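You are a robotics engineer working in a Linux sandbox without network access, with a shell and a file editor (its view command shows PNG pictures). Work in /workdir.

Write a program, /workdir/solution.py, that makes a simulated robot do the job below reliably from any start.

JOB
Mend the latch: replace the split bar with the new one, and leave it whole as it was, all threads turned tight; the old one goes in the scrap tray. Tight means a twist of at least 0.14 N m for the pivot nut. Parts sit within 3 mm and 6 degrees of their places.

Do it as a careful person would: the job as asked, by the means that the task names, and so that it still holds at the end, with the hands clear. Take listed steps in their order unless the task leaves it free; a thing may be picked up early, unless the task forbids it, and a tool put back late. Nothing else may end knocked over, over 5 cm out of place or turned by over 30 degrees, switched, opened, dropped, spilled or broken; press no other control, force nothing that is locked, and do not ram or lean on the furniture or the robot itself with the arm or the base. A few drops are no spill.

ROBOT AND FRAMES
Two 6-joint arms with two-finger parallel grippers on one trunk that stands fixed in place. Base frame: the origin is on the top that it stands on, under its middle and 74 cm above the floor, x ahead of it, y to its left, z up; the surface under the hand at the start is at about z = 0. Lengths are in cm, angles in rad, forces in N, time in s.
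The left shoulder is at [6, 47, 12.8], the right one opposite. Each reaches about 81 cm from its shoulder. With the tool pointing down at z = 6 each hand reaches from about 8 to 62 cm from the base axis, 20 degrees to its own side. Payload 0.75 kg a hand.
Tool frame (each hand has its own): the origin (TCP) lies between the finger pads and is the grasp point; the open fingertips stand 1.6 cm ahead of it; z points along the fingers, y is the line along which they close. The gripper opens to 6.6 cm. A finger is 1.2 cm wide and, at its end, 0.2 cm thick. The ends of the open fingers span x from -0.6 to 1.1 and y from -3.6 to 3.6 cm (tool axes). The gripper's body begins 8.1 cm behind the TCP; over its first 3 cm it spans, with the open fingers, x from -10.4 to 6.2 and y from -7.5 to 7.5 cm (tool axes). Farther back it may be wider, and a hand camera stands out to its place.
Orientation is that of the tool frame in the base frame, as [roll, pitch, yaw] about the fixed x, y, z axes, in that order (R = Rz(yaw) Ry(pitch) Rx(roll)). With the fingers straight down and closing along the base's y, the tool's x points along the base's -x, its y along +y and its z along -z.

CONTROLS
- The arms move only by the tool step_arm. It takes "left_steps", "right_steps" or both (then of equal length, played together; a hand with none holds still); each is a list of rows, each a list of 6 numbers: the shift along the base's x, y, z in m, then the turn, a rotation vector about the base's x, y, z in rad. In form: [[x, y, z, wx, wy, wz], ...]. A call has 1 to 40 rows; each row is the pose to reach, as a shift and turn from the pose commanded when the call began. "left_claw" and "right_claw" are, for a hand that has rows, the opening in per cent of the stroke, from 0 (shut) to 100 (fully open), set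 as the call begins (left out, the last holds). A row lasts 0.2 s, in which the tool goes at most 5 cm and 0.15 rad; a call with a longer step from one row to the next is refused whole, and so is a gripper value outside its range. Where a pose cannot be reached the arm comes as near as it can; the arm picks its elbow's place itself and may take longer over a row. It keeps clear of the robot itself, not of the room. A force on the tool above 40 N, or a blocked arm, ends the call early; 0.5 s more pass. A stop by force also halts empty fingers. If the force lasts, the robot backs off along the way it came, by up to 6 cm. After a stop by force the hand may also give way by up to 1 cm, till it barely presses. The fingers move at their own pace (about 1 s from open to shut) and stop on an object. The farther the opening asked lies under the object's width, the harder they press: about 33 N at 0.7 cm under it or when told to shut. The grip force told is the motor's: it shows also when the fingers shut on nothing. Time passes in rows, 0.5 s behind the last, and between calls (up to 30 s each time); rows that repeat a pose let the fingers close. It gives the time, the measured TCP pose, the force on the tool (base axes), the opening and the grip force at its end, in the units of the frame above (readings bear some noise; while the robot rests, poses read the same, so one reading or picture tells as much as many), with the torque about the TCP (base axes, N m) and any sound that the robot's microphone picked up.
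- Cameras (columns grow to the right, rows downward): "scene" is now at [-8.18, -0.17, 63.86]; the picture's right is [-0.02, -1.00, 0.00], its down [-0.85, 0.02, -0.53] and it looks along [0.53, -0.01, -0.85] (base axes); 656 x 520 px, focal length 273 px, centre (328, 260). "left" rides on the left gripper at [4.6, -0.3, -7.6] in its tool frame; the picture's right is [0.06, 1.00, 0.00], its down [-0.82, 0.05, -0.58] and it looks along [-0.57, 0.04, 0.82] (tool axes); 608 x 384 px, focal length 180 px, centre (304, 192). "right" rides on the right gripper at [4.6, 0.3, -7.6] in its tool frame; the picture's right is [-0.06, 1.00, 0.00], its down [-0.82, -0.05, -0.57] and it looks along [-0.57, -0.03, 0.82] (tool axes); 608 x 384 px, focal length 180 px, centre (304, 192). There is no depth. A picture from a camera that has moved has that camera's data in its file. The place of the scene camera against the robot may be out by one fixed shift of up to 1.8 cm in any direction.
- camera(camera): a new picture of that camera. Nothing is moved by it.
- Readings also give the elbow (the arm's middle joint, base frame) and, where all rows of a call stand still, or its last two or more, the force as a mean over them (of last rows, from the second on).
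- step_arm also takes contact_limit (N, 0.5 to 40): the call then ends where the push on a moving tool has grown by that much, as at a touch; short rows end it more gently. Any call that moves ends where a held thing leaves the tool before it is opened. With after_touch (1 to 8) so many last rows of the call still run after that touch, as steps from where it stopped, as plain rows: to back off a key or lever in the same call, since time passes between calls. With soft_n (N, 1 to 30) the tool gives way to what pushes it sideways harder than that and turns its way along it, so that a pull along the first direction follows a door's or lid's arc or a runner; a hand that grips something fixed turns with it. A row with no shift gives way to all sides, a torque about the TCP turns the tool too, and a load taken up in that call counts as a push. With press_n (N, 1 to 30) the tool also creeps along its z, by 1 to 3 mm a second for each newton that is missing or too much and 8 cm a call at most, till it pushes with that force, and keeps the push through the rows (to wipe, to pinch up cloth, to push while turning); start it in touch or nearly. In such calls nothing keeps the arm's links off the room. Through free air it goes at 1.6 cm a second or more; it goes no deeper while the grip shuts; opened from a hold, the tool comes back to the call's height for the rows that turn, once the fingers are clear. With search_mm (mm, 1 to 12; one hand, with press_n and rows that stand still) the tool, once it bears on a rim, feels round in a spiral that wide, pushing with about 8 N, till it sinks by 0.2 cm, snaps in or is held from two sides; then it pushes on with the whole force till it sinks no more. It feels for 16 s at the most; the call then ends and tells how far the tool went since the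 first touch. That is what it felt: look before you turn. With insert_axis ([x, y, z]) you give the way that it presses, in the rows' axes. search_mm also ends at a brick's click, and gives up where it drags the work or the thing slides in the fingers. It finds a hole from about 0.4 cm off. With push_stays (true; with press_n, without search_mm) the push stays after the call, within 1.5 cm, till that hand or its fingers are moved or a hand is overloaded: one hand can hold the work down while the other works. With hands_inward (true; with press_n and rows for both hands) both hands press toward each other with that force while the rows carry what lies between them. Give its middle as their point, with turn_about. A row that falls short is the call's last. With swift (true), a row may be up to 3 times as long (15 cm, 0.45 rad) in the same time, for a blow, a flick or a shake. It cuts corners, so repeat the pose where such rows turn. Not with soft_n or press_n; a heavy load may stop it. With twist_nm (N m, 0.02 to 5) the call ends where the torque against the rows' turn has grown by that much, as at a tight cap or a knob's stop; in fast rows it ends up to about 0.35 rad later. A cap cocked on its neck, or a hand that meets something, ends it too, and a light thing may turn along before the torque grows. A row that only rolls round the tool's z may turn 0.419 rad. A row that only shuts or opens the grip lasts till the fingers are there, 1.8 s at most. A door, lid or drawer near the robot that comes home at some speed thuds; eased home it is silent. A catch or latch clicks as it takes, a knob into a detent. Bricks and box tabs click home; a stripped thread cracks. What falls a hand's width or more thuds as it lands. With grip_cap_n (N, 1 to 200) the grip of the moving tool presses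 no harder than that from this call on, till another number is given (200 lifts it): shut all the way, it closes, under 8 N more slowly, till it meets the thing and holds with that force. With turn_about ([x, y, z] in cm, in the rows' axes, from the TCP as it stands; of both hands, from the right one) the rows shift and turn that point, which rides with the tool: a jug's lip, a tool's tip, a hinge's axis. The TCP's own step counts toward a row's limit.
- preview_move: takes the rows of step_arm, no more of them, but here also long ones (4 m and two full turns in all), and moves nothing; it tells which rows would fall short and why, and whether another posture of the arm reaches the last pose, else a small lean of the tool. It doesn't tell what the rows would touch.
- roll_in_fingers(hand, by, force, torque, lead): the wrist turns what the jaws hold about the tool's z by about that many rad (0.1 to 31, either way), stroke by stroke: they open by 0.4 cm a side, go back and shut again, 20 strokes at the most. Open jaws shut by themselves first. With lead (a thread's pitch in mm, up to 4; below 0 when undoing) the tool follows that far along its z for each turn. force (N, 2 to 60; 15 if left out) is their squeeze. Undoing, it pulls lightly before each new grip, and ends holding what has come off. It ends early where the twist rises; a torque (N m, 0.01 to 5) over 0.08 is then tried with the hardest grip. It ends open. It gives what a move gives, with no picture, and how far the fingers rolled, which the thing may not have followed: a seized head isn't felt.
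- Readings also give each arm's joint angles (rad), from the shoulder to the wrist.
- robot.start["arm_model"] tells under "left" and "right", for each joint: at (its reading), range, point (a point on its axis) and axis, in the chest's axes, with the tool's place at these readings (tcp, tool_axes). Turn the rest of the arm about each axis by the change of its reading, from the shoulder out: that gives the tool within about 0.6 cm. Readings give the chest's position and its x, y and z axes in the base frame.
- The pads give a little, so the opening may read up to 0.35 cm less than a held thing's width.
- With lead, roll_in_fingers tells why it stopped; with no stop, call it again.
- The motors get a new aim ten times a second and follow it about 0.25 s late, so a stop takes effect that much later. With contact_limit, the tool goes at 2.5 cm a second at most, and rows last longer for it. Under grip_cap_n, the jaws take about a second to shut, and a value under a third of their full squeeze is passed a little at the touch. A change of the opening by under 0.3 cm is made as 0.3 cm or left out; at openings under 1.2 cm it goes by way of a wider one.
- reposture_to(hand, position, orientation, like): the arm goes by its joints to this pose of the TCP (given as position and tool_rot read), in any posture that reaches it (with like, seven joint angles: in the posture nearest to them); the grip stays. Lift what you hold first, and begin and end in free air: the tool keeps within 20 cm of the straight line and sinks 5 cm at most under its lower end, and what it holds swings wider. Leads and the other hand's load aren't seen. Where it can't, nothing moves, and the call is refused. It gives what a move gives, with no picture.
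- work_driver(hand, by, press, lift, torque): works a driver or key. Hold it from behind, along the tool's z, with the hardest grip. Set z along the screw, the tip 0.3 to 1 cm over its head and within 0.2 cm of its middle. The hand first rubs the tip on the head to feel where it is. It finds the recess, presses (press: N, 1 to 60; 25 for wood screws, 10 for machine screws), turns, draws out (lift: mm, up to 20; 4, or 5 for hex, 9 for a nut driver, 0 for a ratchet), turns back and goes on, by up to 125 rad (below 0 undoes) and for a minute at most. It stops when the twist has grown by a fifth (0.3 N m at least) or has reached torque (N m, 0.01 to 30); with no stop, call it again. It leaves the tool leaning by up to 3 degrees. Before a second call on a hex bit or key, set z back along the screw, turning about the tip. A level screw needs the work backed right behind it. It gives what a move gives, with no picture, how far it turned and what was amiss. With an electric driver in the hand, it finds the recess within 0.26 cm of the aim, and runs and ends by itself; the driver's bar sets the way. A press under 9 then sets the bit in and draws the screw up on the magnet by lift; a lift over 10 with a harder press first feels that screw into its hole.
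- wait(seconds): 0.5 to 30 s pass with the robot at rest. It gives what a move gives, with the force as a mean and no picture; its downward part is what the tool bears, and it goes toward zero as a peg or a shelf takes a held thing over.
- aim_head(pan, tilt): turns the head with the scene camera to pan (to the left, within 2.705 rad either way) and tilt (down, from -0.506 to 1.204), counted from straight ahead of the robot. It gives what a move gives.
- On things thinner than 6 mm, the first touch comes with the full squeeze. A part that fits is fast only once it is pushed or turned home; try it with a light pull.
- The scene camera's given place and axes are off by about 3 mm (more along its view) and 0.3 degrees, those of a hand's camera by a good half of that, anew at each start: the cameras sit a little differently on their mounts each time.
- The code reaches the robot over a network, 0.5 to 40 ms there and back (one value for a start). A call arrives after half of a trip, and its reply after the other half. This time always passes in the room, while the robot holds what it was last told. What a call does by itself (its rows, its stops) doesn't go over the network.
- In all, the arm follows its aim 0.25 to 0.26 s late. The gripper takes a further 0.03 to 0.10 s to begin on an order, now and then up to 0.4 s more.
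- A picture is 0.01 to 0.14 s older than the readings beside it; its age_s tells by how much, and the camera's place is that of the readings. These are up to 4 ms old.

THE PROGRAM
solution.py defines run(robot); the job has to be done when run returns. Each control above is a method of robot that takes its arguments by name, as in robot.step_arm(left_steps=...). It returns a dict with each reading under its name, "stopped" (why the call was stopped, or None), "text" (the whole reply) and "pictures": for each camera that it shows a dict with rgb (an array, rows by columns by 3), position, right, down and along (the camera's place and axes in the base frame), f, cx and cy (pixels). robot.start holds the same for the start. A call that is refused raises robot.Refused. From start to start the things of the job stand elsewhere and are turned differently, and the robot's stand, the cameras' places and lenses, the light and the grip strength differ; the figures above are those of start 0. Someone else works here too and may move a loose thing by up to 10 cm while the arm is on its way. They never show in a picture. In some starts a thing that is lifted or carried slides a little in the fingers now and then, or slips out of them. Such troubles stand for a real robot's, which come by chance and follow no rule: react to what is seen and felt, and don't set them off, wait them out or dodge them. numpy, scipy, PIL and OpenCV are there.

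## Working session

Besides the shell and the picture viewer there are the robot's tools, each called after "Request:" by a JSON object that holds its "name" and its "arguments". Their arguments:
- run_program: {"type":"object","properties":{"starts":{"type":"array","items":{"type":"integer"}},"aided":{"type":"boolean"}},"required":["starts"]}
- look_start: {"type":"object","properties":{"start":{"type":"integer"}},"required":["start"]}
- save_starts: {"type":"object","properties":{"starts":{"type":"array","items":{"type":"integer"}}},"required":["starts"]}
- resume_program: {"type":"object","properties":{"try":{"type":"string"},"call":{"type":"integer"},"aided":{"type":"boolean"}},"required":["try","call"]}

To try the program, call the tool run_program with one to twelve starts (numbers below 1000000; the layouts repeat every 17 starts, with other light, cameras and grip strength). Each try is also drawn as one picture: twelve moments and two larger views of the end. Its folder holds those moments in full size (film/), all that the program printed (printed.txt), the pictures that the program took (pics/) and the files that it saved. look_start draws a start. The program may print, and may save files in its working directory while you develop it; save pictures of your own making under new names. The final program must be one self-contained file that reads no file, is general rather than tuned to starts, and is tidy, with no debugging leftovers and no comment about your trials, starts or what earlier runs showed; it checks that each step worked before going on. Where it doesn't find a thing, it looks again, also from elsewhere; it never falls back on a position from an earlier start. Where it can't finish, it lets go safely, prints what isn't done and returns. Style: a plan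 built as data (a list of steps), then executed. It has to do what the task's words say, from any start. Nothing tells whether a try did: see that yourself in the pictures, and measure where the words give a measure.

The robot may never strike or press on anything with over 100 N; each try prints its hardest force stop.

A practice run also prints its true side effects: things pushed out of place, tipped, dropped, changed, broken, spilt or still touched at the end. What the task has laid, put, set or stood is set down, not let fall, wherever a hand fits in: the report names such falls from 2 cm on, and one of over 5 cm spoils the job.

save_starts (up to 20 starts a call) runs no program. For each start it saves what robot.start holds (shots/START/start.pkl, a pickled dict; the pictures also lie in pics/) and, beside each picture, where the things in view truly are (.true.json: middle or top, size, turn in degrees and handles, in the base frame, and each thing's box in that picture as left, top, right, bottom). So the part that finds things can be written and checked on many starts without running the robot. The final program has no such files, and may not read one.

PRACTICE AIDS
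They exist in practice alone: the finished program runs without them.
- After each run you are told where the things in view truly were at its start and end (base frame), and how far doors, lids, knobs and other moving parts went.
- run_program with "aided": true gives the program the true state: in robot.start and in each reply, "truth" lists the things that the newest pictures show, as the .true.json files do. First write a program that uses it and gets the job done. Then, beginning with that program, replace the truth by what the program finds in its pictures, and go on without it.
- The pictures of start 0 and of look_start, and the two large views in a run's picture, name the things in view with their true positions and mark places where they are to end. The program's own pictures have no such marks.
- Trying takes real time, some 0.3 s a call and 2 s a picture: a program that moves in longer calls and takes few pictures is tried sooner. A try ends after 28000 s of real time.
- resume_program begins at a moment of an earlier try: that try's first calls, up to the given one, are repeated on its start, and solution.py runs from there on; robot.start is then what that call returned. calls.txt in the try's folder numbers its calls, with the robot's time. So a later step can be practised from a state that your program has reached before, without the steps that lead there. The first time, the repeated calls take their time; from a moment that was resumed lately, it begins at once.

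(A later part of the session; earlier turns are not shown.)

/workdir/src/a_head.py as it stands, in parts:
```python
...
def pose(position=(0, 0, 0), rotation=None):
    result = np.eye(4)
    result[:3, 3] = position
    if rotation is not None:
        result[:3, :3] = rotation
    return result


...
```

View /workdir/runs/022_start2/film.png

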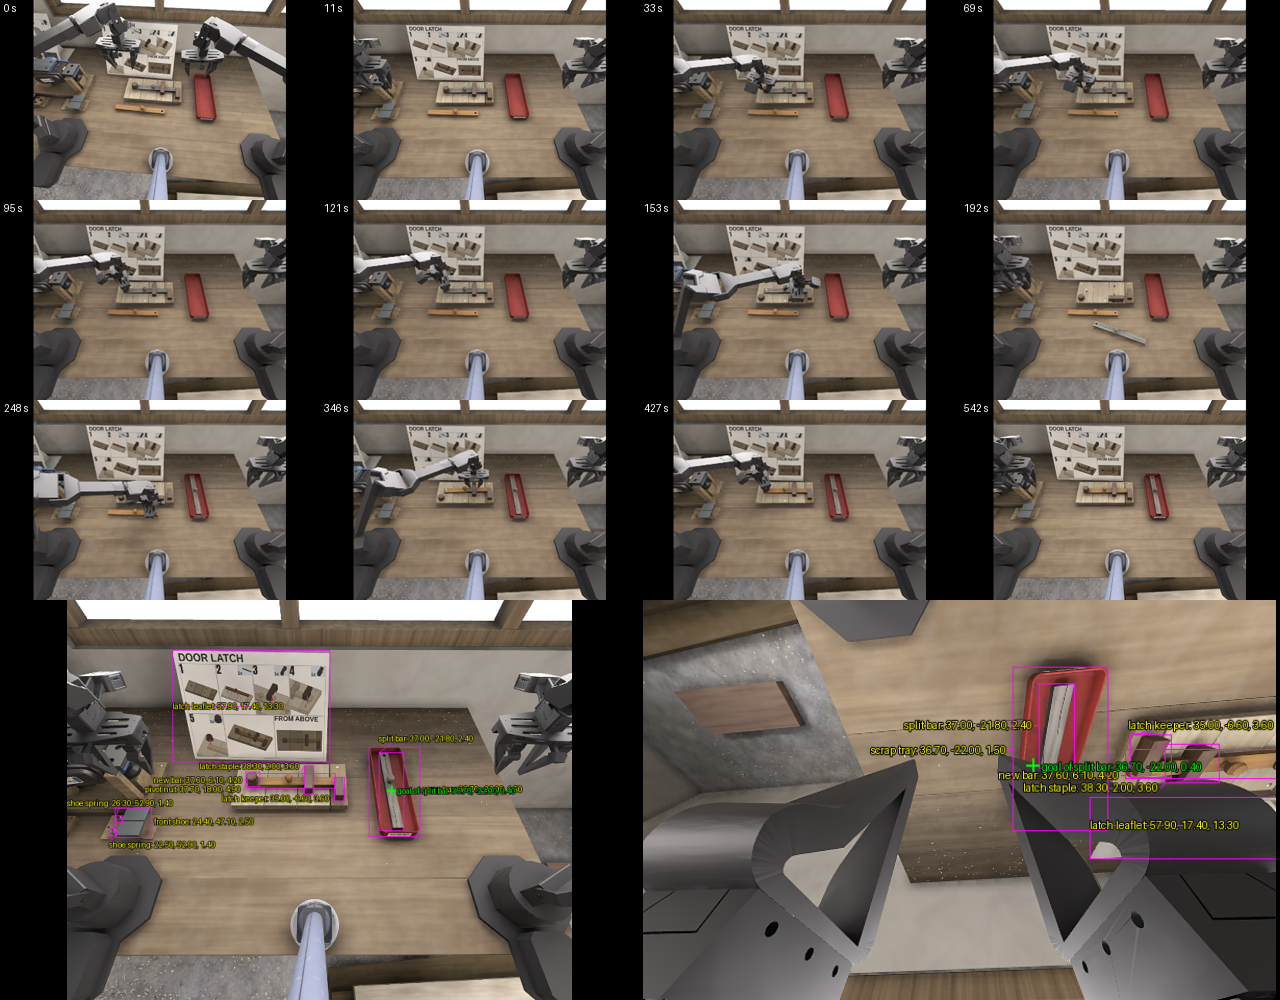

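```bash
cd /workdir && cat > dev/l.sh <<'EOF'
#!/bin/bash
# l.sh RUN FROM TO [width]: the log between two call numbers, compactly
awk -v a=$2 -v b=$3 '/^#[0-9]+ /{n=substr($1,2)+0} n>=a && n<=b' runs/$1*/printed.txt | sed -E 's/\["(left|right) joints allow[^"]*"(, )?/[/; s/ \[\]$//; s/  +/ /g; s/\[ /[/g; s/ \]/]/g; s/; the commanded pose.*//; s/\(left hand\)|\(right hand\)//' | cut -c1-${4:-200}
EOF
chmod +x dev/l.sh; grep -n -B1 Mishap runs/022_start2/printed.txt | cut -c1-120; dev/l.sh 022_start2 9 30
```

```text
41-#26 l t46 1x[0. 0. 0. 0. 0. 0.] {'left_claw': 68.18181818181819} p [37.52, 17.55, 5.63] r [-3.122, -0.035, -0.34] F [
42:Mishap: the fingers did not get hold of the nut
--
330-     fit138 staple sup 0.00 ext 0 at [ 14.45 -30.5    0.  ] yaw 90.0 tilt 0.0 change [0. 0. 0.] [0. 0. 0.]
331:Mishap: the staple has moved
--
531-#299 l t534 12x[-13.87  28.31   5.14  -0.09   0.     0.91]  p [37.99, 5.9, 23.43] r [3.091, -0.009, 2.227] F [-3.3, 
532:Mishap: the left hand did not get back
#9 l t21 11x[13.43 -17.48 -13.61 0.02 -0. -0.8] {'left_claw': 68.18181818181819} p [36.79, 19.08, 11.32] r [3.14, -0.009, 2.355] F [-4.6, 5.0, -1.0] T [-0.02, -0.05, 0.06] w 4.51 
#10 camera left new bar[24.6, 13.2, 2.0] y88.0 t0 staple[38.3, 2.0, 3.6] y-90.0 t0 nut[37.7, 18.0, 4.9] y-90.0 t0 split bar[37.7, 6.0, 4.2] y-90.0 t0
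 fit12 board sup 0.99 ext 115 at [37.99 17.5 -0.08] yaw -0.4 tilt 2.5 change [0.29 -1.53 -0.11] [-0.01 -2.52 -0.4]
#11 l t22 3x[0.34 -1.43 -2.49 0. -0.04 -0.] p [37.49, 17.42, 9.4] r [3.113, 0.033, 2.342] F [0.8, -0.9, 2.2] T [0.03, 0.11, -0.07] w 4.51 
#12 camera left new bar[24.6, 13.2, 2.0] y88.0 t0 staple[38.3, 2.0, 3.6] y-90.0 t0 nut[37.7, 18.0, 4.9] y-90.0 t0 split bar[37.7, 6.0, 4.2] y-90.0 t0
 fit13 board sup 1.00 ext 126 at [37.17 18.93 0.01] yaw -0.1 tilt 0.2 change [-0.05 -0.08 0.01] [-0.12 -0.11 -0.12]
#13 l t25 3x[-0.06 0.05 -3.53 0. -0. 0.] {'contact_limit': 20} p [37.43, 17.49, 5.75] r [3.108, 0.029, 2.347] F [1.5, -0.3, 2.0] T [0.03, 0.09, -0.06] w 4.51 
#14 l t26 1x[0. 0. 0. 0. 0. 0.] {'left_claw': 0.0} p [37.5, 17.56, 5.69] r [3.106, 0.031, 2.347] F [1.3, -0.1, 5.8] T [0.06, 0.07, 0.01] w 3.08 
#15 l t28 8x[0. 0. 0. -0.14 0. 2.8] p [37.6, 17.33, 5.75] r [-3.091, -0.019, -1.138] F [2.4, -0.1, 0.7] T [-0.15, -0.14, -0.12] w 3.08 
#16 l t29 1x[0. 0. 0. 0. 0. 0.] {'left_claw': 68.18181818181819} p [37.49, 17.46, 5.65] r [-3.096, -0.009, -1.128] F [0.8, -1.8, 2.4] T [0.01, 0.04, -0.07] w 4.49 
#17 l t33 14x[0. 0. 0. 0.31 0.01 -5.49] p [37.01, 17.72, 5.2] r [-3.115, -0.021, -0.34] F [-4.0, 3.9, -1.1] T [-0.01, -0.07, 0.05] w 4.49 
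#18 l t34 2x[1.21 -0.51 2.05 -0.05 -0.05 0.] p [37.87, 17.19, 6.46] r [-3.134, -0.066, -0.346] F [-0.1, -1.0, -3.4] T [0.06, 0.0, 0.06] w 4.49 
#19 l t34 2x[-0.89 0.15 -1.37 0.03 0.03 -0.01] p [37.64, 17.2, 6.37] r [-3.138, -0.055, -0.351] F [1.6, -1.8, 1.9] T [0.02, -0.04, 0.06] w 4.49 
#20 l t35 2x[-0.2 0.23 -0.44 0.01 0.01 0.] p [37.51, 17.45, 6.09] r [-3.131, -0.049, -0.353] F [1.4, -1.1, 2.0] T [0.0, 0.03, -0.02] w 4.49 
#21 l t36 1x[0. 0. 0. 0. 0. 0.] {'left_claw': 0.0} p [37.49, 17.51, 6.02] r [-3.128, -0.049, -0.353] F [1.8, -1.7, 5.5] T [0.06, 0.08, 0.02] w 3.09 
#22 l t40 14x[0. 0. 0. -0.29 0.02 5.5] p [37.56, 17.55, 6.1] r [-3.101, -0.014, -1.142] F [-0.1, 1.1, 10.8] T [0.24, 0.2, -0.14] w 3.09 
#23 l t41 1x[0. 0. 0. 0. 0. 0.] {'left_claw': 68.18181818181819} p [37.58, 17.4, 5.96] r [-3.103, -0.023, -1.133] F [1.1, -0.4, 2.3] T [0.08, 0.04, -0.11] w 4.51 
#24 l t44 14x[0. 0. 0. 0.26 -0.05 -5.49] p [37.5, 17.59, 5.63] r [-3.122, -0.033, -0.326] F [-1.2, 1.1, 0.2] T [-0.04, -0.1, 0.06] w 4.51 
#25 l t45 1x[0. 0. 0. 0. 0. 0.] {'left_claw': 0.0} p [37.45, 17.52, 5.65] r [-3.126, -0.031, -0.338] F [3.0, -3.6, 4.6] T [0.15, 0.17, 0.05] w 3.47 
#26 l t46 1x[0. 0. 0. 0. 0. 0.] {'left_claw': 68.18181818181819} p [37.52, 17.55, 5.63] r [-3.122, -0.035, -0.34] F [0.9, 0.2, 0.8] T [-0.06, 0.02, 0.04] w 4.47 
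Mishap: the fingers did not get hold of the nut
#27 l t47 4x[0.29 -0.36 6.59 -0.02 -0.02 0.] p [37.67, 17.26, 11.07] r [-3.128, -0.037, -0.335] F [1.0, -0.6, -2.8] T [-0.03, -0.11, 0.09] w 4.47 
#28 l t53 26x[-0.26 0.21 0.85 -0.17 0.05 2.8] {'left_claw': 68.18181818181819} p [37.35, 17.44, 12.38] r [3.098, 0.011, 2.461] F [-0.9, 2.5, -3.0] T [-0.04, -0.06, -0.11] w 4.47 
#29 l t54 5x[0.04 0.04 -0.35 -0.05 -0.01 0.36] {'left_claw': 68.18181818181819} p [37.4, 16.96, 12.18] r [3.131, 0.044, 2.82] F [5.6, -5.1, 0.5] T [0.03, 0.05, -0.07] w 4.47 
#30 camera left new bar[24.6, 13.2, 2.0] y88.0 t0 staple[38.3, 2.0, 3.6] y-90.0 t0 nut[37.7, 18.0, 5.1] y25.0 t0 split bar[37.7, 6.0, 4.2] y-90.0 t0
 fit14 board sup 0.97 ext 214 at [37.29 19.05 0.05] yaw 0.1 tilt 0.4 change [0. 0. 0.05] [0.05 -0.41 0.13]
```

```bash
cd /workdir && dev/l.sh 022_start2 177 186; echo; dev/l.sh 022_start2 292 300 260
```

```text
#177 l t292 8x[-5.78 -14.89 1.31 -0.01 0.03 -0.01] {'left_claw': 59.09090909090909} p [31.79, 0.28, 11.51] r [3.094, 0.005, 1.562] F [-5.3, 9.3, -2.8] T [-0.05, -0.08, -0.08] w 3.91 
#178 camera left new bar[38.1, 6.0, 4.2] y-88.0 t0 staple[32.2, 0.8, 3.6] y-180.0 t0 nut[33.1, 20.4, 3.5] y-165.0 t0 split bar[37.0, -21.8, 2.4] y-179.0 t0
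 fit125 board sup 0.95 ext 163 at [36.78 18.84 -0.22] yaw 0.6 tilt 0.5 change [-0.26 -0.14 -0.07] [-0.52 -0.1 0.6]
 fit126 staple sup 0.74 ext 77 at [31.74 2.15 2.33] yaw -89.7 tilt 0.3 change [0. -0.01 0.04] [0. -0.12 0.1]
 fit127 staple sup 0.76 ext 77 at [31.73 2.14 2.51] yaw -89.7 tilt 0.7 change [0.01 -0.02 0.22] [0.02 -0.54 0.13]
 fit128 staple sup 0.65 ext 67 at [31.81 2.12 1.39] yaw 90.3 tilt 0.6 change [0.67 -0.26 1.39] [0.04 0.63 0.28]
 fit129 staple sup 0.76 ext 77 at [31.73 2.14 2.47] yaw 90.3 tilt 0.6 change [0.08 -0.18 0.27] [0.02 0.61 0.32]
 fit130 staple sup 0.00 ext 0 at [11.75 -35. 0.] yaw 90.0 tilt 0.0 change [0. 0. 0.] [0. 0. 0.]
 fit131 staple sup 0.00 ext 0 at [52.25 -36.8 0.] yaw 108.0 tilt 0.0 change [0. 0. 0.] [0. 0. 0.]
#179 l t295 3x[0.01 0.26 -1.95 -0.02 -0. 0.02] p [31.72, 0.33, 8.56] r [3.093, 0.019, 1.576] F [5.0, -11.3, -0.4] T [0.09, -0.01, -0.1] w 3.91 
#180 l t296 2x[-0.08 0.22 0.27 0. 0. -0.01] p [31.72, 0.58, 8.89] r [3.098, 0.021, 1.581] F [4.0, -8.6, -0.3] T [-0.06, -0.1, 0.02] w 3.91 
#181 camera left new bar[38.1, 6.0, 4.2] y-88.0 t0 staple[32.2, 0.8, 3.6] y-180.0 t0 nut[33.1, 20.4, 3.5] y-165.0 t0 split bar[37.0, -21.8, 2.4] y-179.0 t0
 fit132 board sup 0.94 ext 169 at [37.26 19.04 -0.] yaw -0.1 tilt 0.1 change [0.02 0.02 0.01] [-0.05 -0.05 -0.11]
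 fit133 staple sup 0.66 ext 73 at [31.74 2.18 2.36] yaw -89.7 tilt 0.3 change [-0.03 0. 0.04] [0. -0.05 -0.05]
 fit134 staple sup 0.76 ext 95 at [31.7 2.13 2.63] yaw -90.2 tilt 2.8 change [0.02 -0.03 0.3] [-0.23 -2.46 -0.48]
 fit135 staple sup 0.76 ext 86 at [31.77 2.12 2.02] yaw 90.0 tilt 2.3 change [1.57 -0.22 2.02] [-0.13 2.32 0.01]
 fit136 staple sup 0.83 ext 87 at [31.75 1.79 2.29] yaw 90.3 tilt 1.0 change [0.34 -0.22 0.09] [-0.04 -0.98 0.31]
 fit137 staple sup 0.00 ext 0 at [50. -29.15 0.2] yaw 108.0 tilt 0.0 change [0. 0. 0.] [0. 0. 0.]
 fit138 staple sup 0.00 ext 0 at [14.45 -30.5 0.] yaw 90.0 tilt 0.0 change [0. 0. 0.] [0. 0. 0.]
Mishap: the staple has moved
#182 l t298 2x[0.08 -0.24 2.32 -0.01 -0. 0.] p [31.67, 0.7, 10.75] r [3.105, 0.016, 1.581] F [0.4, -1.4, -4.5] T [0.01, -0.11, 0.11] w 3.91 
#183 l t304 27x[-0.26 -0.58 -0.55 -0.16 0.09 2.9] {'left_claw': 59.09090909090909} p [31.93, 0.21, 11.66] r [-3.103, 0.033, -1.796] F [-5.3, 9.8, -2.4] T [-0.05, -0.06, -0.09] w 3.91 
#184 l t305 4x[-0.14 -0.28 -1.05 -0.02 0.01 0.23] {'left_claw': 59.09090909090909} p [31.91, -0.28, 10.89] r [-3.096, 0.005, -1.566] F [-0.6, 0.0, 2.3] T [0.08, 0.03, -0.08] w 3.91 
#185 camera left new bar[38.1, 6.0, 4.2] y-88.0 t0 staple[32.2, 0.8, 3.6] y-180.0 t0 nut[33.1, 20.4, 3.5] y-165.0 t0 split bar[37.0, -21.8, 2.4] y-179.0 t0
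 fit139 board sup 0.81 ext 158 at [37.41 19.11 0.17] yaw 0.1 tilt 0.5 change [0.19 -0.02 0.01] [0.42 -0.32 0.14]
 fit140 board sup 0.81 ext 158 at [37.41 19.11 0.17] yaw 0.2 tilt 0.5 change [0.19 -0.02 0.01] [0.44 -0.32 0.14]
 fit141 staple sup 0.76 ext 72 at [31.78 1.8 2.22] yaw 90.4 tilt 0.9 change [0. -0.03 -0.07] [0. 0.03 0.11]
 fit142 staple sup 0.74 ext 82 at [31.76 1.85 2.12] yaw 90.6 tilt 3.1 change [0.05 -0.01 -0.17] [0.53 -2.12 0.29]
 fit143 staple sup 0.76 ext 64 at [31.77 1.87 2.03] yaw 90.4 tilt 0.3 change [-1.38 -0.22 2.03] [0.23 0.23 0.4]
 fit144 staple sup 0.78 ext 66 at [31.77 1.84 2.15] yaw 90.3 tilt 1.1 change [-0.6 -0.15 -0.05] [0.23 1.08 0.29]
 fit145 staple sup 0.00 ext 0 at [9.05 41.95 0.] yaw 108.0 tilt 0.0 change [0. 0. 0.] [0. 0. 0.]
 fit146 staple sup 0.00 ext 0 at [59. 28.45 0.] yaw 54.0 tilt 0.0 change [0. 0. 0.] [0. 0. 0.]
#186 l t308 2x[0.05 0.2 -2.11 0.01 -0.01 0.] p [31.92, 0.06, 8.45] r [-3.091, 0.014, -1.566] F [3.2, -4.6, 1.1] T [0.02, 0.05, -0.06] w 3.91 

#292 l t524 4x[-0.05 -0.03 5.96 -0.01 -0.01 0.] p [37.46, 17.48, 11.13] r [-3.097, -0.035, 0.346] F [0.0, 0.4, -4.3] T [-0.04, -0.13, 0.02] w 4.52 
#293 camera left new bar[37.6, 6.1, 4.2] y-90.0 t0 staple[38.3, 2.0, 3.6] y90.0 t0 nut[37.7, 18.0, 4.9] y8.0 t0 split bar[37.0, -21.8, 2.4] y-179.0 t0
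 fit195 board sup 1.00 ext 169 at [37.05 19.1 0.04] yaw 0.2 tilt 0.3 change [-0.09 0.06 0.04] [0.01 0.3 0.15]
 fit196 nut sup 0.92 ext 29 at [37.2 19.05 3.68] yaw 0.0 tilt 0.0 change [-0. 0.01 -0.] [0.01 0.01 -0.]
@@@ step 8 turn the pivot nut tight OK calls 293 real 543 s
=== state 293 after step 8
#294 l t530 20x[0.17 -11.19 8.03 -0.11 -0.03 1.89] {'left_claw': 100.0} p [37.89, 6.06, 19.58] r [3.093, 0.005, 2.229] F [-2.3, 5.1, -2.1] T [0.11, 0.05, -0.05] w 6.6 
#295 camera left new bar[37.6, 6.1, 4.2] y-90.0 t0 staple[38.3, 2.0, 3.6] y90.0 t0 nut[37.7, 18.0, 4.9] y8.0 t0 split bar[37.0, -21.8, 2.4] y-179.0 t0
 fit197 board sup 0.98 ext 147 at [36.9 18.5 -0.14] yaw 0.9 tilt 0.8 change [-0.1 -0.27 0.02] [-0.76 0.06 0.93]
#296 camera left new bar[37.6, 6.1, 4.2] y-90.0 t0 staple[38.3, 2.0, 3.6] y90.0 t0 nut[37.7, 18.0, 4.9] y8.0 t0 split bar[37.0, -21.8, 2.4] y-179.0 t0
 fit198 board sup 0.98 ext 147 at [37.2 19.03 0.] yaw 0.0 tilt 0.1 change [-0.02 -0.01 -0.] [0.03 -0.07 0.02]
 fit199 staple sup 0.95 ext 66 at [37.74 3.04 2.11] yaw 0.4 tilt 0.2 change [-0.09 0.02 -0.02] [-0.01 -0.03 -0.06]
#297 camera left new bar[37.6, 6.1, 4.2] y-90.0 t0 staple[38.3, 2.0, 3.6] y90.0 t0 nut[37.7, 18.0, 4.9] y8.0 t0 split bar[37.0, -21.8, 2.4] y-179.0 t0
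 fit200 board sup 0.98 ext 147 at [37.2 19.03 -0.] yaw 0.0 tilt 0.0 change [-0.01 -0.01 -0.] [-0. -0.02 -0.]
 fit201 nut sup 0.98 ext 19 at [37.16 19.05 3.67] yaw 0.0 tilt 0.0 change [-0.03 0.01 -0.01] [0. -0.02 -0.]
#298 camera left new bar[37.6, 6.1, 4.2] y-90.0 t0 staple[38.3, 2.0, 3.6] y90.0 t0 nut[37.7, 18.0, 4.9] y8.0 t0 split bar[37.0, -21.8, 2.4] y-179.0 t0
 fit202 board sup 0.98 ext 147 at [37.2 19.04 0.] yaw 0.0 tilt 0.0 change [-0.01 0. 0.] [0.01 -0.02 -0.]
 fit203 new bar sup 0.82 ext 102 at [37.03 7.08 2.32] yaw 0.1 tilt 0.7 change [-0.03 -0.1 0.04] [0.12 0.1 0.06]
 fit204 new bar sup 0.83 ext 105 at [36.98 7.14 2.64] yaw 0.1 tilt 1.5 change [-0.08 -0.04 0.35] [0.81 0.59 0.06]
 fit205 new bar sup 0.54 ext 55 at [37.07 17.48 0.75] yaw -179.8 tilt 1.8 change [-0.12 -1.18 0.75] [1.63 -0.79 0.23]
 fit206 new bar sup 0.22 ext 3 at [36.79 15.79 -0.03] yaw 0.1 tilt 0.1 change [-0.16 -0.51 -0.03] [0.11 -0.04 0.09]
 fit207 new bar sup 0.53 ext 7 at [37.35 6.53 0.05] yaw -179.8 tilt 0.1 change [-0.4 0.32 0.05] [-0.06 0.01 0.23]
 fit208 new bar sup 0.52 ext 69 at [37.16 7.4 0.77] yaw 0.6 tilt 0.6 change [0.21 0.55 0.77] [0.09 0.6 0.58]
 fit209 new bar sup 0.00 ext 0 at [44.15 -42.2 0.] yaw 12.0 tilt 0.0 change [0. 0. 0.] [0. 0. 0.]
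 fit210 new bar sup 0.00 ext 0 at [42.63 -33.73 4.4] yaw 12.0 tilt 0.0 change [0. 0. 0.] [0. 0. 0.]
 fit211 new bar sup 0.00 ext 0 at [44.15 -42.2 0.] yaw -168.0 tilt 0.0 change [0. 0. 0.] [0. 0. 0.]
 fit212 new bar sup 0.00 ext 0 at [42.63 -33.73 4.4] yaw -168.0 tilt 0.0 change [0. 0. 0.] [0. 0. 0.]
#299 l t534 12x[-13.87 28.31 5.14 -0.09 0. 0.91] p [37.99, 5.9, 23.43] r [3.091, -0.009, 2.227] F [-3.3, 4.7, -0.9] T [-0.08, -0.01, 0.05] w 6.6 ['left hand out of reach, approached as far as the arm can: row 3 (row 3: the arm is stretched; short by 0.8 cm and
Mishap: the left hand did not get back
#300 l t536 5x[-0.59 0.75 -2.8 -0.06 -0.01 0.03] {'left_claw': 100.0} p [37.28, 6.31, 19.92] r [3.109, 0.03, 2.243] F [7.7, -11.0, 3.7] T [0.12, 0.0, -0.04] w 6.6 
```

```bash
cd /workdir && wc -l src/*.py dev/*.py dev/*.sh && cat src/a_head.py src/b_models.py src/c_vision.py
```

```text
    71 src/a_head.py
   104 src/b_models.py
   272 src/c_vision.py
   206 src/d_arms.py
   238 src/e_bench.py
   124 src/f_routes.py
   218 src/g_skills.py
   197 src/h_plan.py
    94 dev/ba.py
    13 dev/build.py
    16 dev/e1.py
    14 dev/e2.py
    24 dev/e3.py
    37 dev/e4.py
    31 dev/e5.py
    30 dev/e6.py
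    22 dev/e7.py
     2 dev/full.py
    75 dev/harness.py
    20 dev/id.py
    14 dev/id2.py
    13 dev/id3.py
    47 dev/lib0.py
    14 dev/mont.py
    30 dev/refit.py
    19 dev/show.py
    23 dev/t1.py
    17 dev/t10.py
    14 dev/t11.py
    20 dev/t12.py
    35 dev/t2.py
    17 dev/t3.py
    22 dev/t4.py
    28 dev/t5.py
    17 dev/t6.py
    37 dev/t7.py
     8 dev/t8.py
    32 dev/t9.py
    22 dev/vt.py
    45 dev/x1.py
    23 dev/x2.py
    15 dev/x3.py
    25 dev/x4.py
    22 dev/x5.py
    28 dev/x6.py
    30 dev/x7.py
    23 dev/x8.py
     9 dev/x9.py
    12 dev/z1.py
     3 dev/l.sh
     3 dev/p.sh
     3 dev/s.sh
  2478 total
"""Mend the door latch: swap the split bar for the new one.

Lengths are in cm and angles in rad. A pose is a 4x4 matrix in the base frame.
The arms' readings are too coarse for the fits, so solid models of the parts
are laid over the pictures: the latch board tells where a hand truly is, and a
part's outline tells how it lies on the bench or in the fingers.
"""
import cv2
import numpy as np
from scipy.spatial import ConvexHull
from scipy.spatial.transform import Rotation

DEG = np.pi / 180
UP = np.array([0.0, 0.0, 1.0])


# ---------------------------------------------------------------- poses

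def pose(position=(0, 0, 0), rotation=None):
    result = np.eye(4)
    result[:3, 3] = position
    if rotation is not None:
        result[:3, :3] = rotation
    return result


def rotation(vector):
    return Rotation.from_rotvec(vector).as_matrix()


def rotvec(matrix):
    return Rotation.from_matrix(matrix[:3, :3]).as_rotvec()


def flat(x, y, z=0.0, yaw=0.0):
    """An upright pose."""
    return pose((x, y, z), rotation(UP * yaw))


def inverse(frame):
    return pose(-frame[:3, :3].T @ frame[:3, 3], frame[:3, :3].T)


def apply(frame, points):
    return np.asarray(points, float) @ frame[:3, :3].T + frame[:3, 3]


def shifted(frame, shift):
    return pose(shift) @ frame


def turned(frame, vector, about):
    """The pose turned by a rotation vector about a point."""
    return pose(about, rotation(vector)) @ pose(-np.asarray(about, float)) @ frame


def heading(frame):
    return np.arctan2(frame[1, 0], frame[0, 0])


def tilt(frame):
    return np.arccos(np.clip(frame[2, 2], -1, 1))


def wrap(angle):
    return (angle + np.pi) % (2 * np.pi) - np.pi


def norm(vector):
    return float(np.linalg.norm(vector))


# ---------------------------------------------------------------- models

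# Colours of level faces against the bench: log brightness, log red/green, log green/blue.
COLOURS = {
    "plank": (0.55, -0.06, -0.05),
    "walnut": (-0.2, 0.08, -0.05),
    "beech": (0.2, 0.12, 0.2),
    "dowel": (-0.15, 0.16, 0.25),
    "grey": (0.1, -0.11, -0.15),
    "steel": (0.3, -0.07, -0.08),
    "red": (-0.3, 0.62, -0.1),
    "finger": (-1.0, -0.09, -0.15),
}
SIDE_SHADE = np.array([-0.9, 0.04, 0.08])
CHANNEL_WEIGHT = np.array([1.0, 4.0, 4.0])


class Solid:
    """A convex piece of a thing, with points spread along its edges."""

    def __init__(self, corners, colour, spacing=0.25, traced=True):
        self.corners = np.asarray(corners, float)
        self.colour = np.array(COLOURS[colour])
        hull = ConvexHull(self.corners)
        self.planes, face = np.unique(hull.equations.round(5), axis=0, return_inverse=True)
        self.centre = self.corners.mean(0)
        self.radius = np.linalg.norm(self.corners - self.centre, axis=1).max()
        rows = []
        for i, j in np.ndindex(hull.neighbors.shape if traced else (0, 0)):
            one, other = face[i], face[hull.neighbors[i, j]]
            if one < other:
                a, b = self.corners[np.delete(hull.simplices[i], j)]
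                count = max(1, round(norm(b - a) / spacing))
                rows += [[*(a + (b - a) * (k + 0.5) / count), *((b - a) / count),
                          *self.planes[one, :3], *self.planes[other, :3]] for k in range(count)]
        self.edges = np.array(rows).reshape(-1, 4, 3)


def box(xs, ys, zs, colour, **options):
    return Solid([(x, y, z) for x in xs for y in ys for z in zs], colour, **options)


def lathe(x, y, profile, colour, sides=20, **options):
    """An upright round piece; the profile lists (height, radius)."""
    angles = np.arange(sides) * 2 * np.pi / sides
    return Solid([(x + r * np.cos(a), y + r * np.sin(a), z) for z, r in profile for a in angles],
                 colour, **options)


class Model:
    """The solids of a thing, and dark seams on it as pairs of end points."""

    def __init__(self, solids, seams=()):
        self.solids = solids
        self.corners = np.vstack([solid.corners for solid in solids])
        rows = []
        for a, b in np.array(seams, float):
            count = round(norm(b - a) / 0.35)
            rows += [[a + (b - a) * (k + 0.5) / count, (b - a) / count] for k in range(count)]
        self.seams = np.array(rows).reshape(-1, 2, 3)


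def bar_model(colour):
    return Model([box((-1.4, 1.4), (-25.5, 1.5), (0, 1.48), colour, spacing=0.35),
                  lathe(0, -10.4, [(1.48, 0.65), (2.2, 0.65)], colour, 12),
                  lathe(0, -10.4, [(2.2, 0.65), (3.3, 1.2), (4.0, 0.9)], colour)])


def tray_model():
    rim = [(x * 3.6 + 1.4 * np.cos(a), y * 13.6 + 1.4 * np.sin(a))
           for turn, (x, y) in enumerate(((1, 1), (-1, 1), (-1, -1), (1, -1)))
           for a in (turn + np.array([0, 0.5, 1])) * np.pi / 2]
    walls = [Solid([(x * scale, y * scale, z) for x, y in (rim[k - 1], rim[k]) for z in (0, 3)
                    for scale in (1, 0.99)], "red", spacing=0.6) for k in range(len(rim))]
    return Model(walls + [Solid([(x, y, z) for x, y in rim for z in (0, 0.4)], "red", traced=False)])


# The board's origin is under the stud and the bars' in their holes; the latch points along -y.
MODELS = {
    "board": Model(
        [box((-7.47, 7.47), (-27, 5.5), (0, 2.2), "plank", spacing=0.35),
         box((-5.85, -1.42), (-25.8, -23.45), (2.2, 4.87), "walnut"),
         box((-5.85, 0.4), (-25.8, -23.45), (3.88, 4.87), "walnut"),
         lathe(-2.48, -16, [(2.2, 0.36), (3.35, 0.36)], "dowel", 12),
         lathe(3.72, -16, [(2.2, 0.36), (3.35, 0.36)], "dowel", 12),
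         lathe(0, 0, [(2.2, 0.4), (4.7, 0.4)], "steel", 12, traced=False)],
        [((-7.3, y, 2.2), (7.3, y, 2.2)) for y in (-3.66, -12.86, -22.13)]),
    "tray": tray_model(),
    "old bar": bar_model("grey"),
    "new bar": bar_model("beech"),
    "staple": Model([box((-4.17, 4.17), (-1.18, 1.18), (1.7, 2.7), "walnut"),
                     box((-4.17, -2.0), (-1.18, 1.18), (0, 2.7), "walnut"),
                     box((2.1, 4.17), (-1.18, 1.18), (0, 2.7), "walnut")]),
    "nut": Model([lathe(0, 0, [(0, 1.88), (0.35, 1.88), (2.1, 1.62), (2.5, 1.34)], "walnut", 32)]),
}

FINGER_OUTLINE = [(0.7, 0, 1.8), (-0.7, 0, 1.8), (0.7, 0.3, 1.8), (-0.7, 0.3, 1.8),
                  (-3.1, 0.6, -5.2), (-3.1, 3.0, -5.2), (2.1, 2.5, -3.6), (1.5, 0.5, -3.6)]
KNUCKLE_OUTLINE = [(x, y, z) for y in (0.6, 3.4) for x, z in
                   ((2.2, -3.4), (2.7, -4.5), (2.4, -5.8), (1.4, -7.5), (-2.6, -7.5), (-2.6, -5))]
FINGERS = {side: Model([Solid(np.array(outline) * (1, side, 1), "finger", traced=False)
                        for outline in (FINGER_OUTLINE, KNUCKLE_OUTLINE)]) for side in (-1, 1)}


# ---------------------------------------------------------------- vision

class Picture:
    """A picture and its camera, whose axes are right, down and along."""

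    def __init__(self, data, camera=None):
        self.rgb = data["rgb"].astype(np.float32) + 6
        self.size = np.array(self.rgb.shape[1::-1])
        self.f = data["f"]
        self.middle = np.array([data["cx"], data["cy"]]) - 0.5
        axes = np.column_stack([data["right"], data["down"], data["along"]])
        self.camera = camera if camera is not None else pose(
            data["position"], Rotation.from_matrix(axes).as_matrix())
        self.smooth = cv2.GaussianBlur(self.rgb, (0, 0), 0.8)
        self.cache = {}

    def project(self, points):
        local = (points - self.camera[:3, 3]) @ self.camera[:3, :3]
        depth = np.maximum(local[..., 2:], 0.5)
        return self.middle + self.f * local[..., :2] / depth, depth[..., 0]

    def rays(self, pixels):
        local = np.column_stack([(pixels - self.middle) / self.f, np.ones(len(pixels))])
        return local @ self.camera[:3, :3].T

    def inside(self, pixels, margin=4):
        return np.all((pixels > margin) & (pixels < self.size - 1 - margin), axis=-1)

    def slopes(self, blur):
        """Colour gradients and a dark-line response, about one for a unit step."""
        if blur not in self.cache:
            colours = cv2.GaussianBlur(tones(self.smooth), (0, 0), blur)
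            gain = 2.5 * np.hypot(blur, 1.2)
            slopes = [cv2.Sobel(colours, cv2.CV_32F, *order, ksize=3) * (gain / 8)
                      for order in ((1, 0), (0, 1))]
            line = cv2.Laplacian(colours[..., 0], cv2.CV_32F) * (gain ** 3 / 6)
            self.cache[blur] = np.dstack(slopes + [line])
        return self.cache[blur]


def tones(rgb):
    red, green, blue = np.moveaxis(np.log(rgb), -1, 0)
    return np.stack([(red + green + blue) / 3, red - green, green - blue], -1)


def sample(image, pixels):
    grid = pixels.astype(np.float32)
    return cv2.remap(image, grid[..., 0], grid[..., 1], cv2.INTER_LINEAR,
                     borderMode=cv2.BORDER_REPLICATE)


def cast(picture, pixels, things):
    """Depth and expected colour at these pixels; things are (model, pose) pairs."""
    rays = picture.rays(pixels)
    depths = np.full(len(rays), np.inf)
    colours = np.zeros((len(rays), 3))
    for model, place in things:
        origin = apply(inverse(place), picture.camera[:3, 3])
        local = rays @ place[:3, :3]
        units = local / np.linalg.norm(local, axis=1, keepdims=True)
        for solid in model.solids:
            offset = solid.centre - origin
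            near = np.flatnonzero(offset @ offset - (units @ offset) ** 2 < solid.radius ** 2)
            if not len(near):
                continue
            rate = local[near] @ solid.planes[:, :3].T
            rate[np.abs(rate) < 1e-9] = 1e-9
            reach = -(solid.planes[:, :3] @ origin + solid.planes[:, 3]) / rate
            entries = np.where(rate < 0, reach, -np.inf)
            entry, leave = entries.max(1), np.where(rate > 0, reach, np.inf).min(1)
            hit = (entry < leave) & (entry > 0) & (entry < depths[near])
            upward = solid.planes[entries.argmax(1)[hit], :3] @ place[2, :3]
            depths[near[hit]] = entry[hit]
            colours[near[hit]] = solid.colour + np.outer(1 - np.maximum(upward, 0), SIDE_SHADE)
    return depths, colours


class Outline:
    """The visible edge points of a thing, each with the colour step expected across it."""

    def __init__(self, picture, model, place, others):
        eye = apply(inverse(place), picture.camera[:3, 3])
        edges = np.concatenate([solid.edges for solid in model.solids])
        facing = np.einsum("nkj,nj->nk", edges[:, 2:], eye - edges[:, 0]) > 0
        sharp = np.einsum("nj,nj->n", edges[:, 2], edges[:, 3]) < 0.5
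        keep = (facing[:, 0] != facing[:, 1]) | (facing.all(1) & sharp)
        local = np.concatenate([edges[keep, :2], model.seams])
        seam = np.arange(len(local)) >= keep.sum()
        points = apply(place, local[:, 0])
        pixels, depth = picture.project(points)
        along = picture.project(apply(place, local.sum(1)))[0] - pixels
        length = np.linalg.norm(along, axis=1) + 1e-9
        normal = along[:, ::-1] * (1, -1) / length[:, None]
        offsets = np.array([-5.0, -1.5, 1.5, 5.0])
        probes = pixels + offsets[:, None, None] * normal
        own, colours = cast(picture, probes.reshape(-1, 2), [(model, place)])
        rest, backdrop = cast(picture, probes.reshape(-1, 2), others)
        colours = np.where((own < rest)[:, None], colours, backdrop).reshape(4, -1, 3)
        slack = 0.15 + np.abs(offsets)[:, None] * 3 * depth / picture.f
        hidden = (np.any(rest.reshape(4, -1) < depth - slack, axis=0)
                  | (cast(picture, pixels, [(model, place)])[0] < depth - 0.1))
        step, wide_step = (colours[[2, 3]] - colours[[1, 0]]) * CHANNEL_WEIGHT
        contrast = np.linalg.norm(step, axis=1)
        distinct = (contrast > 0.25) & (np.einsum("nk,nk->n", step, step + wide_step) > 0.4 * contrast)
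        keep = picture.inside(pixels) & (depth > 1) & ~hidden & np.where(seam, contrast < 0.6, distinct)
        self.local, self.points, self.normal = local[keep, 0], points[keep], normal[keep]
        self.seam = seam[keep]
        self.weight = np.minimum(length[keep] / 5, 1)
        self.direction = step[keep] * CHANNEL_WEIGHT / np.maximum(contrast[keep, None], 0.25)
        self.direction[self.seam] = (1, 0, 0)
        self.contrast = np.where(seam, 0.3, np.clip(0.5 * contrast, 0.2, 0.35))[keep]

    def scores(self, picture, points, blur):
        """How well the picture bears out each of many placings of the points."""
        pixels = picture.project(points)[0]
        index = np.clip(np.rint(pixels), 0, picture.size - 1).astype(int)
        wanted = np.column_stack([self.direction * self.normal[:, :1],
                                  self.direction * self.normal[:, 1:], np.zeros(len(self.seam))])
        wanted[self.seam] = (0, 0, 0, 0, 0, 0, 1)
        found = np.einsum("hnk,nk->hn", picture.slopes(blur)[index[..., 1], index[..., 0]],
                          (wanted / self.contrast[:, None]).astype(np.float32))
        found = np.tanh(np.maximum(found, -0.3)) * picture.inside(pixels, 0)
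        return found @ self.weight / self.weight.sum()

    def measure(self, picture, pixels, reach):
        """The distance from each pixel to its edge along the normal, and that edge's strength."""
        offsets = np.arange(-reach - 2.5, reach + 2.6, 0.5)
        tangent = self.normal[:, ::-1] * (1, -1)
        line = pixels[:, None] + offsets[:, None] * self.normal[:, None]
        profile = sum(sample(picture.smooth, line + k * tangent[:, None]) for k in (-1.5, 0, 1.5))
        red, green, blue = np.moveaxis(profile / profile.mean(1, keepdims=True), -1, 0)
        profile = np.einsum("knm,nk->nm", np.array([(red + green + blue) / 3, red - green,
                                                    green - blue]), self.direction)
        response = np.where(self.seam[:, None],
                            (profile[:, :-8] + profile[:, 8:] - 2 * profile[:, 4:-4]),
                            (profile[:, 6:-2] - profile[:, 2:-6]) * 1.7) / self.contrast[:, None]
        before, middle, after = response[:, :-2], response[:, 1:-1], response[:, 2:]
        offsets = offsets[5:-5]
        merit = np.tanh(middle / 1.5) * np.exp(-0.5 * (offsets / reach) ** 2)
        merit[(middle < before) | (middle < after)] = 0
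        rows, best = np.arange(len(pixels)), merit.argmax(1)
        before, middle, after = before[rows, best], middle[rows, best], after[rows, best]
        nudge = 0.25 * (after - before) / np.maximum(2 * middle - before - after, 1e-6)
        strength = np.where(merit[rows, best] > 0, np.clip((middle - 0.25) / 0.5, 0, 1), 0)
        return offsets[best] + np.clip(nudge, -0.5, 0.5), strength


class Fit:
    """A thing's pose in a picture. Support is the share of its outline that was found."""

    def __init__(self, place, support=0.0, extent=0.0):
        self.pose, self.support, self.extent = place, support, extent


def share(slope, borne, weight):
    """The share of an outline that is borne out, with extra weight on its weakest direction."""
    overall = borne.sum() / weight.sum()
    units = slope / (np.linalg.norm(slope, axis=1, keepdims=True) + 1e-9)
    found = (units.T * borne) @ units + 2 * overall * np.eye(2)
    wanted = (units.T * weight) @ units + 2 * np.eye(2)
    return 0.7 * overall + 0.3 * np.linalg.eigvals(np.linalg.solve(wanted, found)).real.min()


def fit(picture, model, guess, pivot, spread, others=(), carried=()):
    """Lay a model over a picture.

    The guess may be off by `spread`: shifts along and turns about the axes of
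    the pose `pivot`. `others` stay where they are; `carried` move with the model.
    """
    spread = np.asarray(spread, float)

    def motion(change):
        return pivot @ pose(change[:3], rotation(change[3:])) @ inverse(pivot)

    def trace(change):
        move = motion(change)
        return Outline(picture, model, move @ guess,
                       list(others) + [(thing, move @ place) for thing, place in carried])

    def placings(outline, changes):
        points = apply(inverse(pivot) @ guess, outline.local)
        moved = points @ rotation(changes[:, 3:]).transpose(0, 2, 1) + changes[:, None, :3]
        return apply(pivot, moved)

    def refine(change, reaches):
        for reach in reaches:
            outline = trace(change)
            if outline.weight.sum() < 4:
                return Fit(guess), -1.0
            nudged = change + np.vstack([np.zeros(6), np.eye(6) * 1e-4])
            pixels = picture.project(placings(outline, nudged))[0]
            slope = np.einsum("knj,nj->nk", pixels[1:] - pixels[0], outline.normal) / 1e-4
            distance, strength = outline.measure(picture, pixels[0], reach)
            step = np.zeros(6)
            for scale in (reach, reach / 2, reach / 3, reach / 4):
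                miss = distance - slope @ step
                weight = outline.weight * strength / (1 + (miss / scale) ** 2) ** 2 / 1.5
                certainty = slope.T @ (slope * weight[:, None]) + np.diag(spread ** -2)
                step = np.linalg.solve(certainty, slope.T @ (weight * distance) - change / spread ** 2)
            change = change + step
        borne = outline.weight * strength * np.exp(-(miss / 1.5) ** 4)
        result = Fit(motion(change) @ guess, share(slope[:, :2], borne, outline.weight), borne.sum())
        result.change = change; result.debug = (outline, pixels[0], distance, strength, miss)
        return result, result.support - 0.004 * np.sum((change / spread) ** 2)

    starts = [np.zeros(6)]
    outline = trace(starts[0])
    if outline.weight.sum() >= 4:
        random = np.random.default_rng(0)
        changes = random.normal(size=(1500, 6)) * spread
        for blur, width in ((5, 0.4), (3.5, 0.2), (2, 0.1), (1, 0)):
            scores = (outline.scores(picture, placings(outline, changes), blur)
                      - 0.004 * np.sum((changes / spread) ** 2, axis=1))
            best = changes[np.argsort(-scores)[:25]]
            changes = np.vstack([best, np.repeat(best, 30, axis=0)
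                                 + random.normal(size=(750, 6)) * spread * width])
        starts.append(best[0])
    return max((refine(start, (6, 4, 3, 2.5)) for start in starts), key=lambda pair: pair[1])[0]


CELL = 0.45
BENCH = np.stack(np.meshgrid(np.arange(-4, 62, CELL), np.arange(-62, 48, CELL), indexing="ij"), -1)


def candidates(picture, model, resting, others, carried, count):
    """The best matches of a thing's drawing with the bench seen from above, as (x, y, yaw).

    `resting` is the thing's pose when it lies centred on the origin.
    """
    def plane(points):
        return picture.project(np.dstack([points, np.full(points.shape[:2], 2.0)]))

    def total(image, kernel):
        return cv2.filter2D(image, -1, kernel, borderType=cv2.BORDER_CONSTANT)

    pixels, depth = plane(BENCH)
    seen = picture.inside(pixels) & (depth > 1)
    if seen.sum() < 500:
        return
    colours = tones(sample(picture.smooth, pixels))
    colours -= cast(picture, pixels.reshape(-1, 2), others)[1].reshape(colours.shape)
    colours = (colours - np.median(colours[seen], axis=0)) * seen[..., None] * CHANNEL_WEIGHT
    layers = np.moveaxis(colours, -1, 0).astype(np.float32)
    energy = np.sum(layers ** 2, axis=0)

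    half = np.abs(apply(resting, model.corners)).max(0)[:2]
    reach = int(norm(half + 2) / CELL)
    offsets = np.moveaxis(np.mgrid[-reach:reach + 1, -reach:reach + 1], 0, -1) * CELL
    middle = np.average(BENCH[seen], axis=0, weights=depth[seen] ** -2)
    middle = middle if norm(middle - (28, 0)) > 25 else np.array([28.0, 0.0])
    yaws = np.linspace(0, 2 * np.pi, 4 * int(np.clip(1.3 * half.max(), 3, 15)), endpoint=False)
    scores = []
    for yaw in yaws:
        window = (np.abs(offsets @ flat(0, 0, 0, yaw)[:2, :2]) < half + 2).all(-1)
        place = flat(*middle, 0, yaw) @ resting
        things = [(model, place)] + [(thing, place @ seat) for thing, seat in carried]
        drawing = np.zeros(window.shape + (3,))
        drawing[window] = cast(picture, plane(middle + offsets)[0][window], things)[1]
        drawing = cv2.GaussianBlur(drawing * CHANNEL_WEIGHT, (0, 0), 1)
        drawing = (drawing - drawing[window].mean(0)) * window[..., None]
        mean = window / window.sum()
        spread = total(energy, mean) - sum(total(layer, mean) ** 2 for layer in layers)
        match = sum(total(layer, drawing[..., k] / window.sum()) for k, layer in enumerate(layers))
        scores.append(2 * match / (spread + np.sum(drawing ** 2) / window.sum()))
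    best, choice = np.max(scores, axis=0), np.argmax(scores, axis=0)
    for _ in range(count):
        cell = np.unravel_index(best.argmax(), best.shape)
        if best[cell] < 0.1:
            return
        yield (*BENCH[cell], yaws[choice[cell]])
        best[np.linalg.norm(BENCH - BENCH[cell], axis=-1) < max(half.max() / 2, 2.5)] = 0
```

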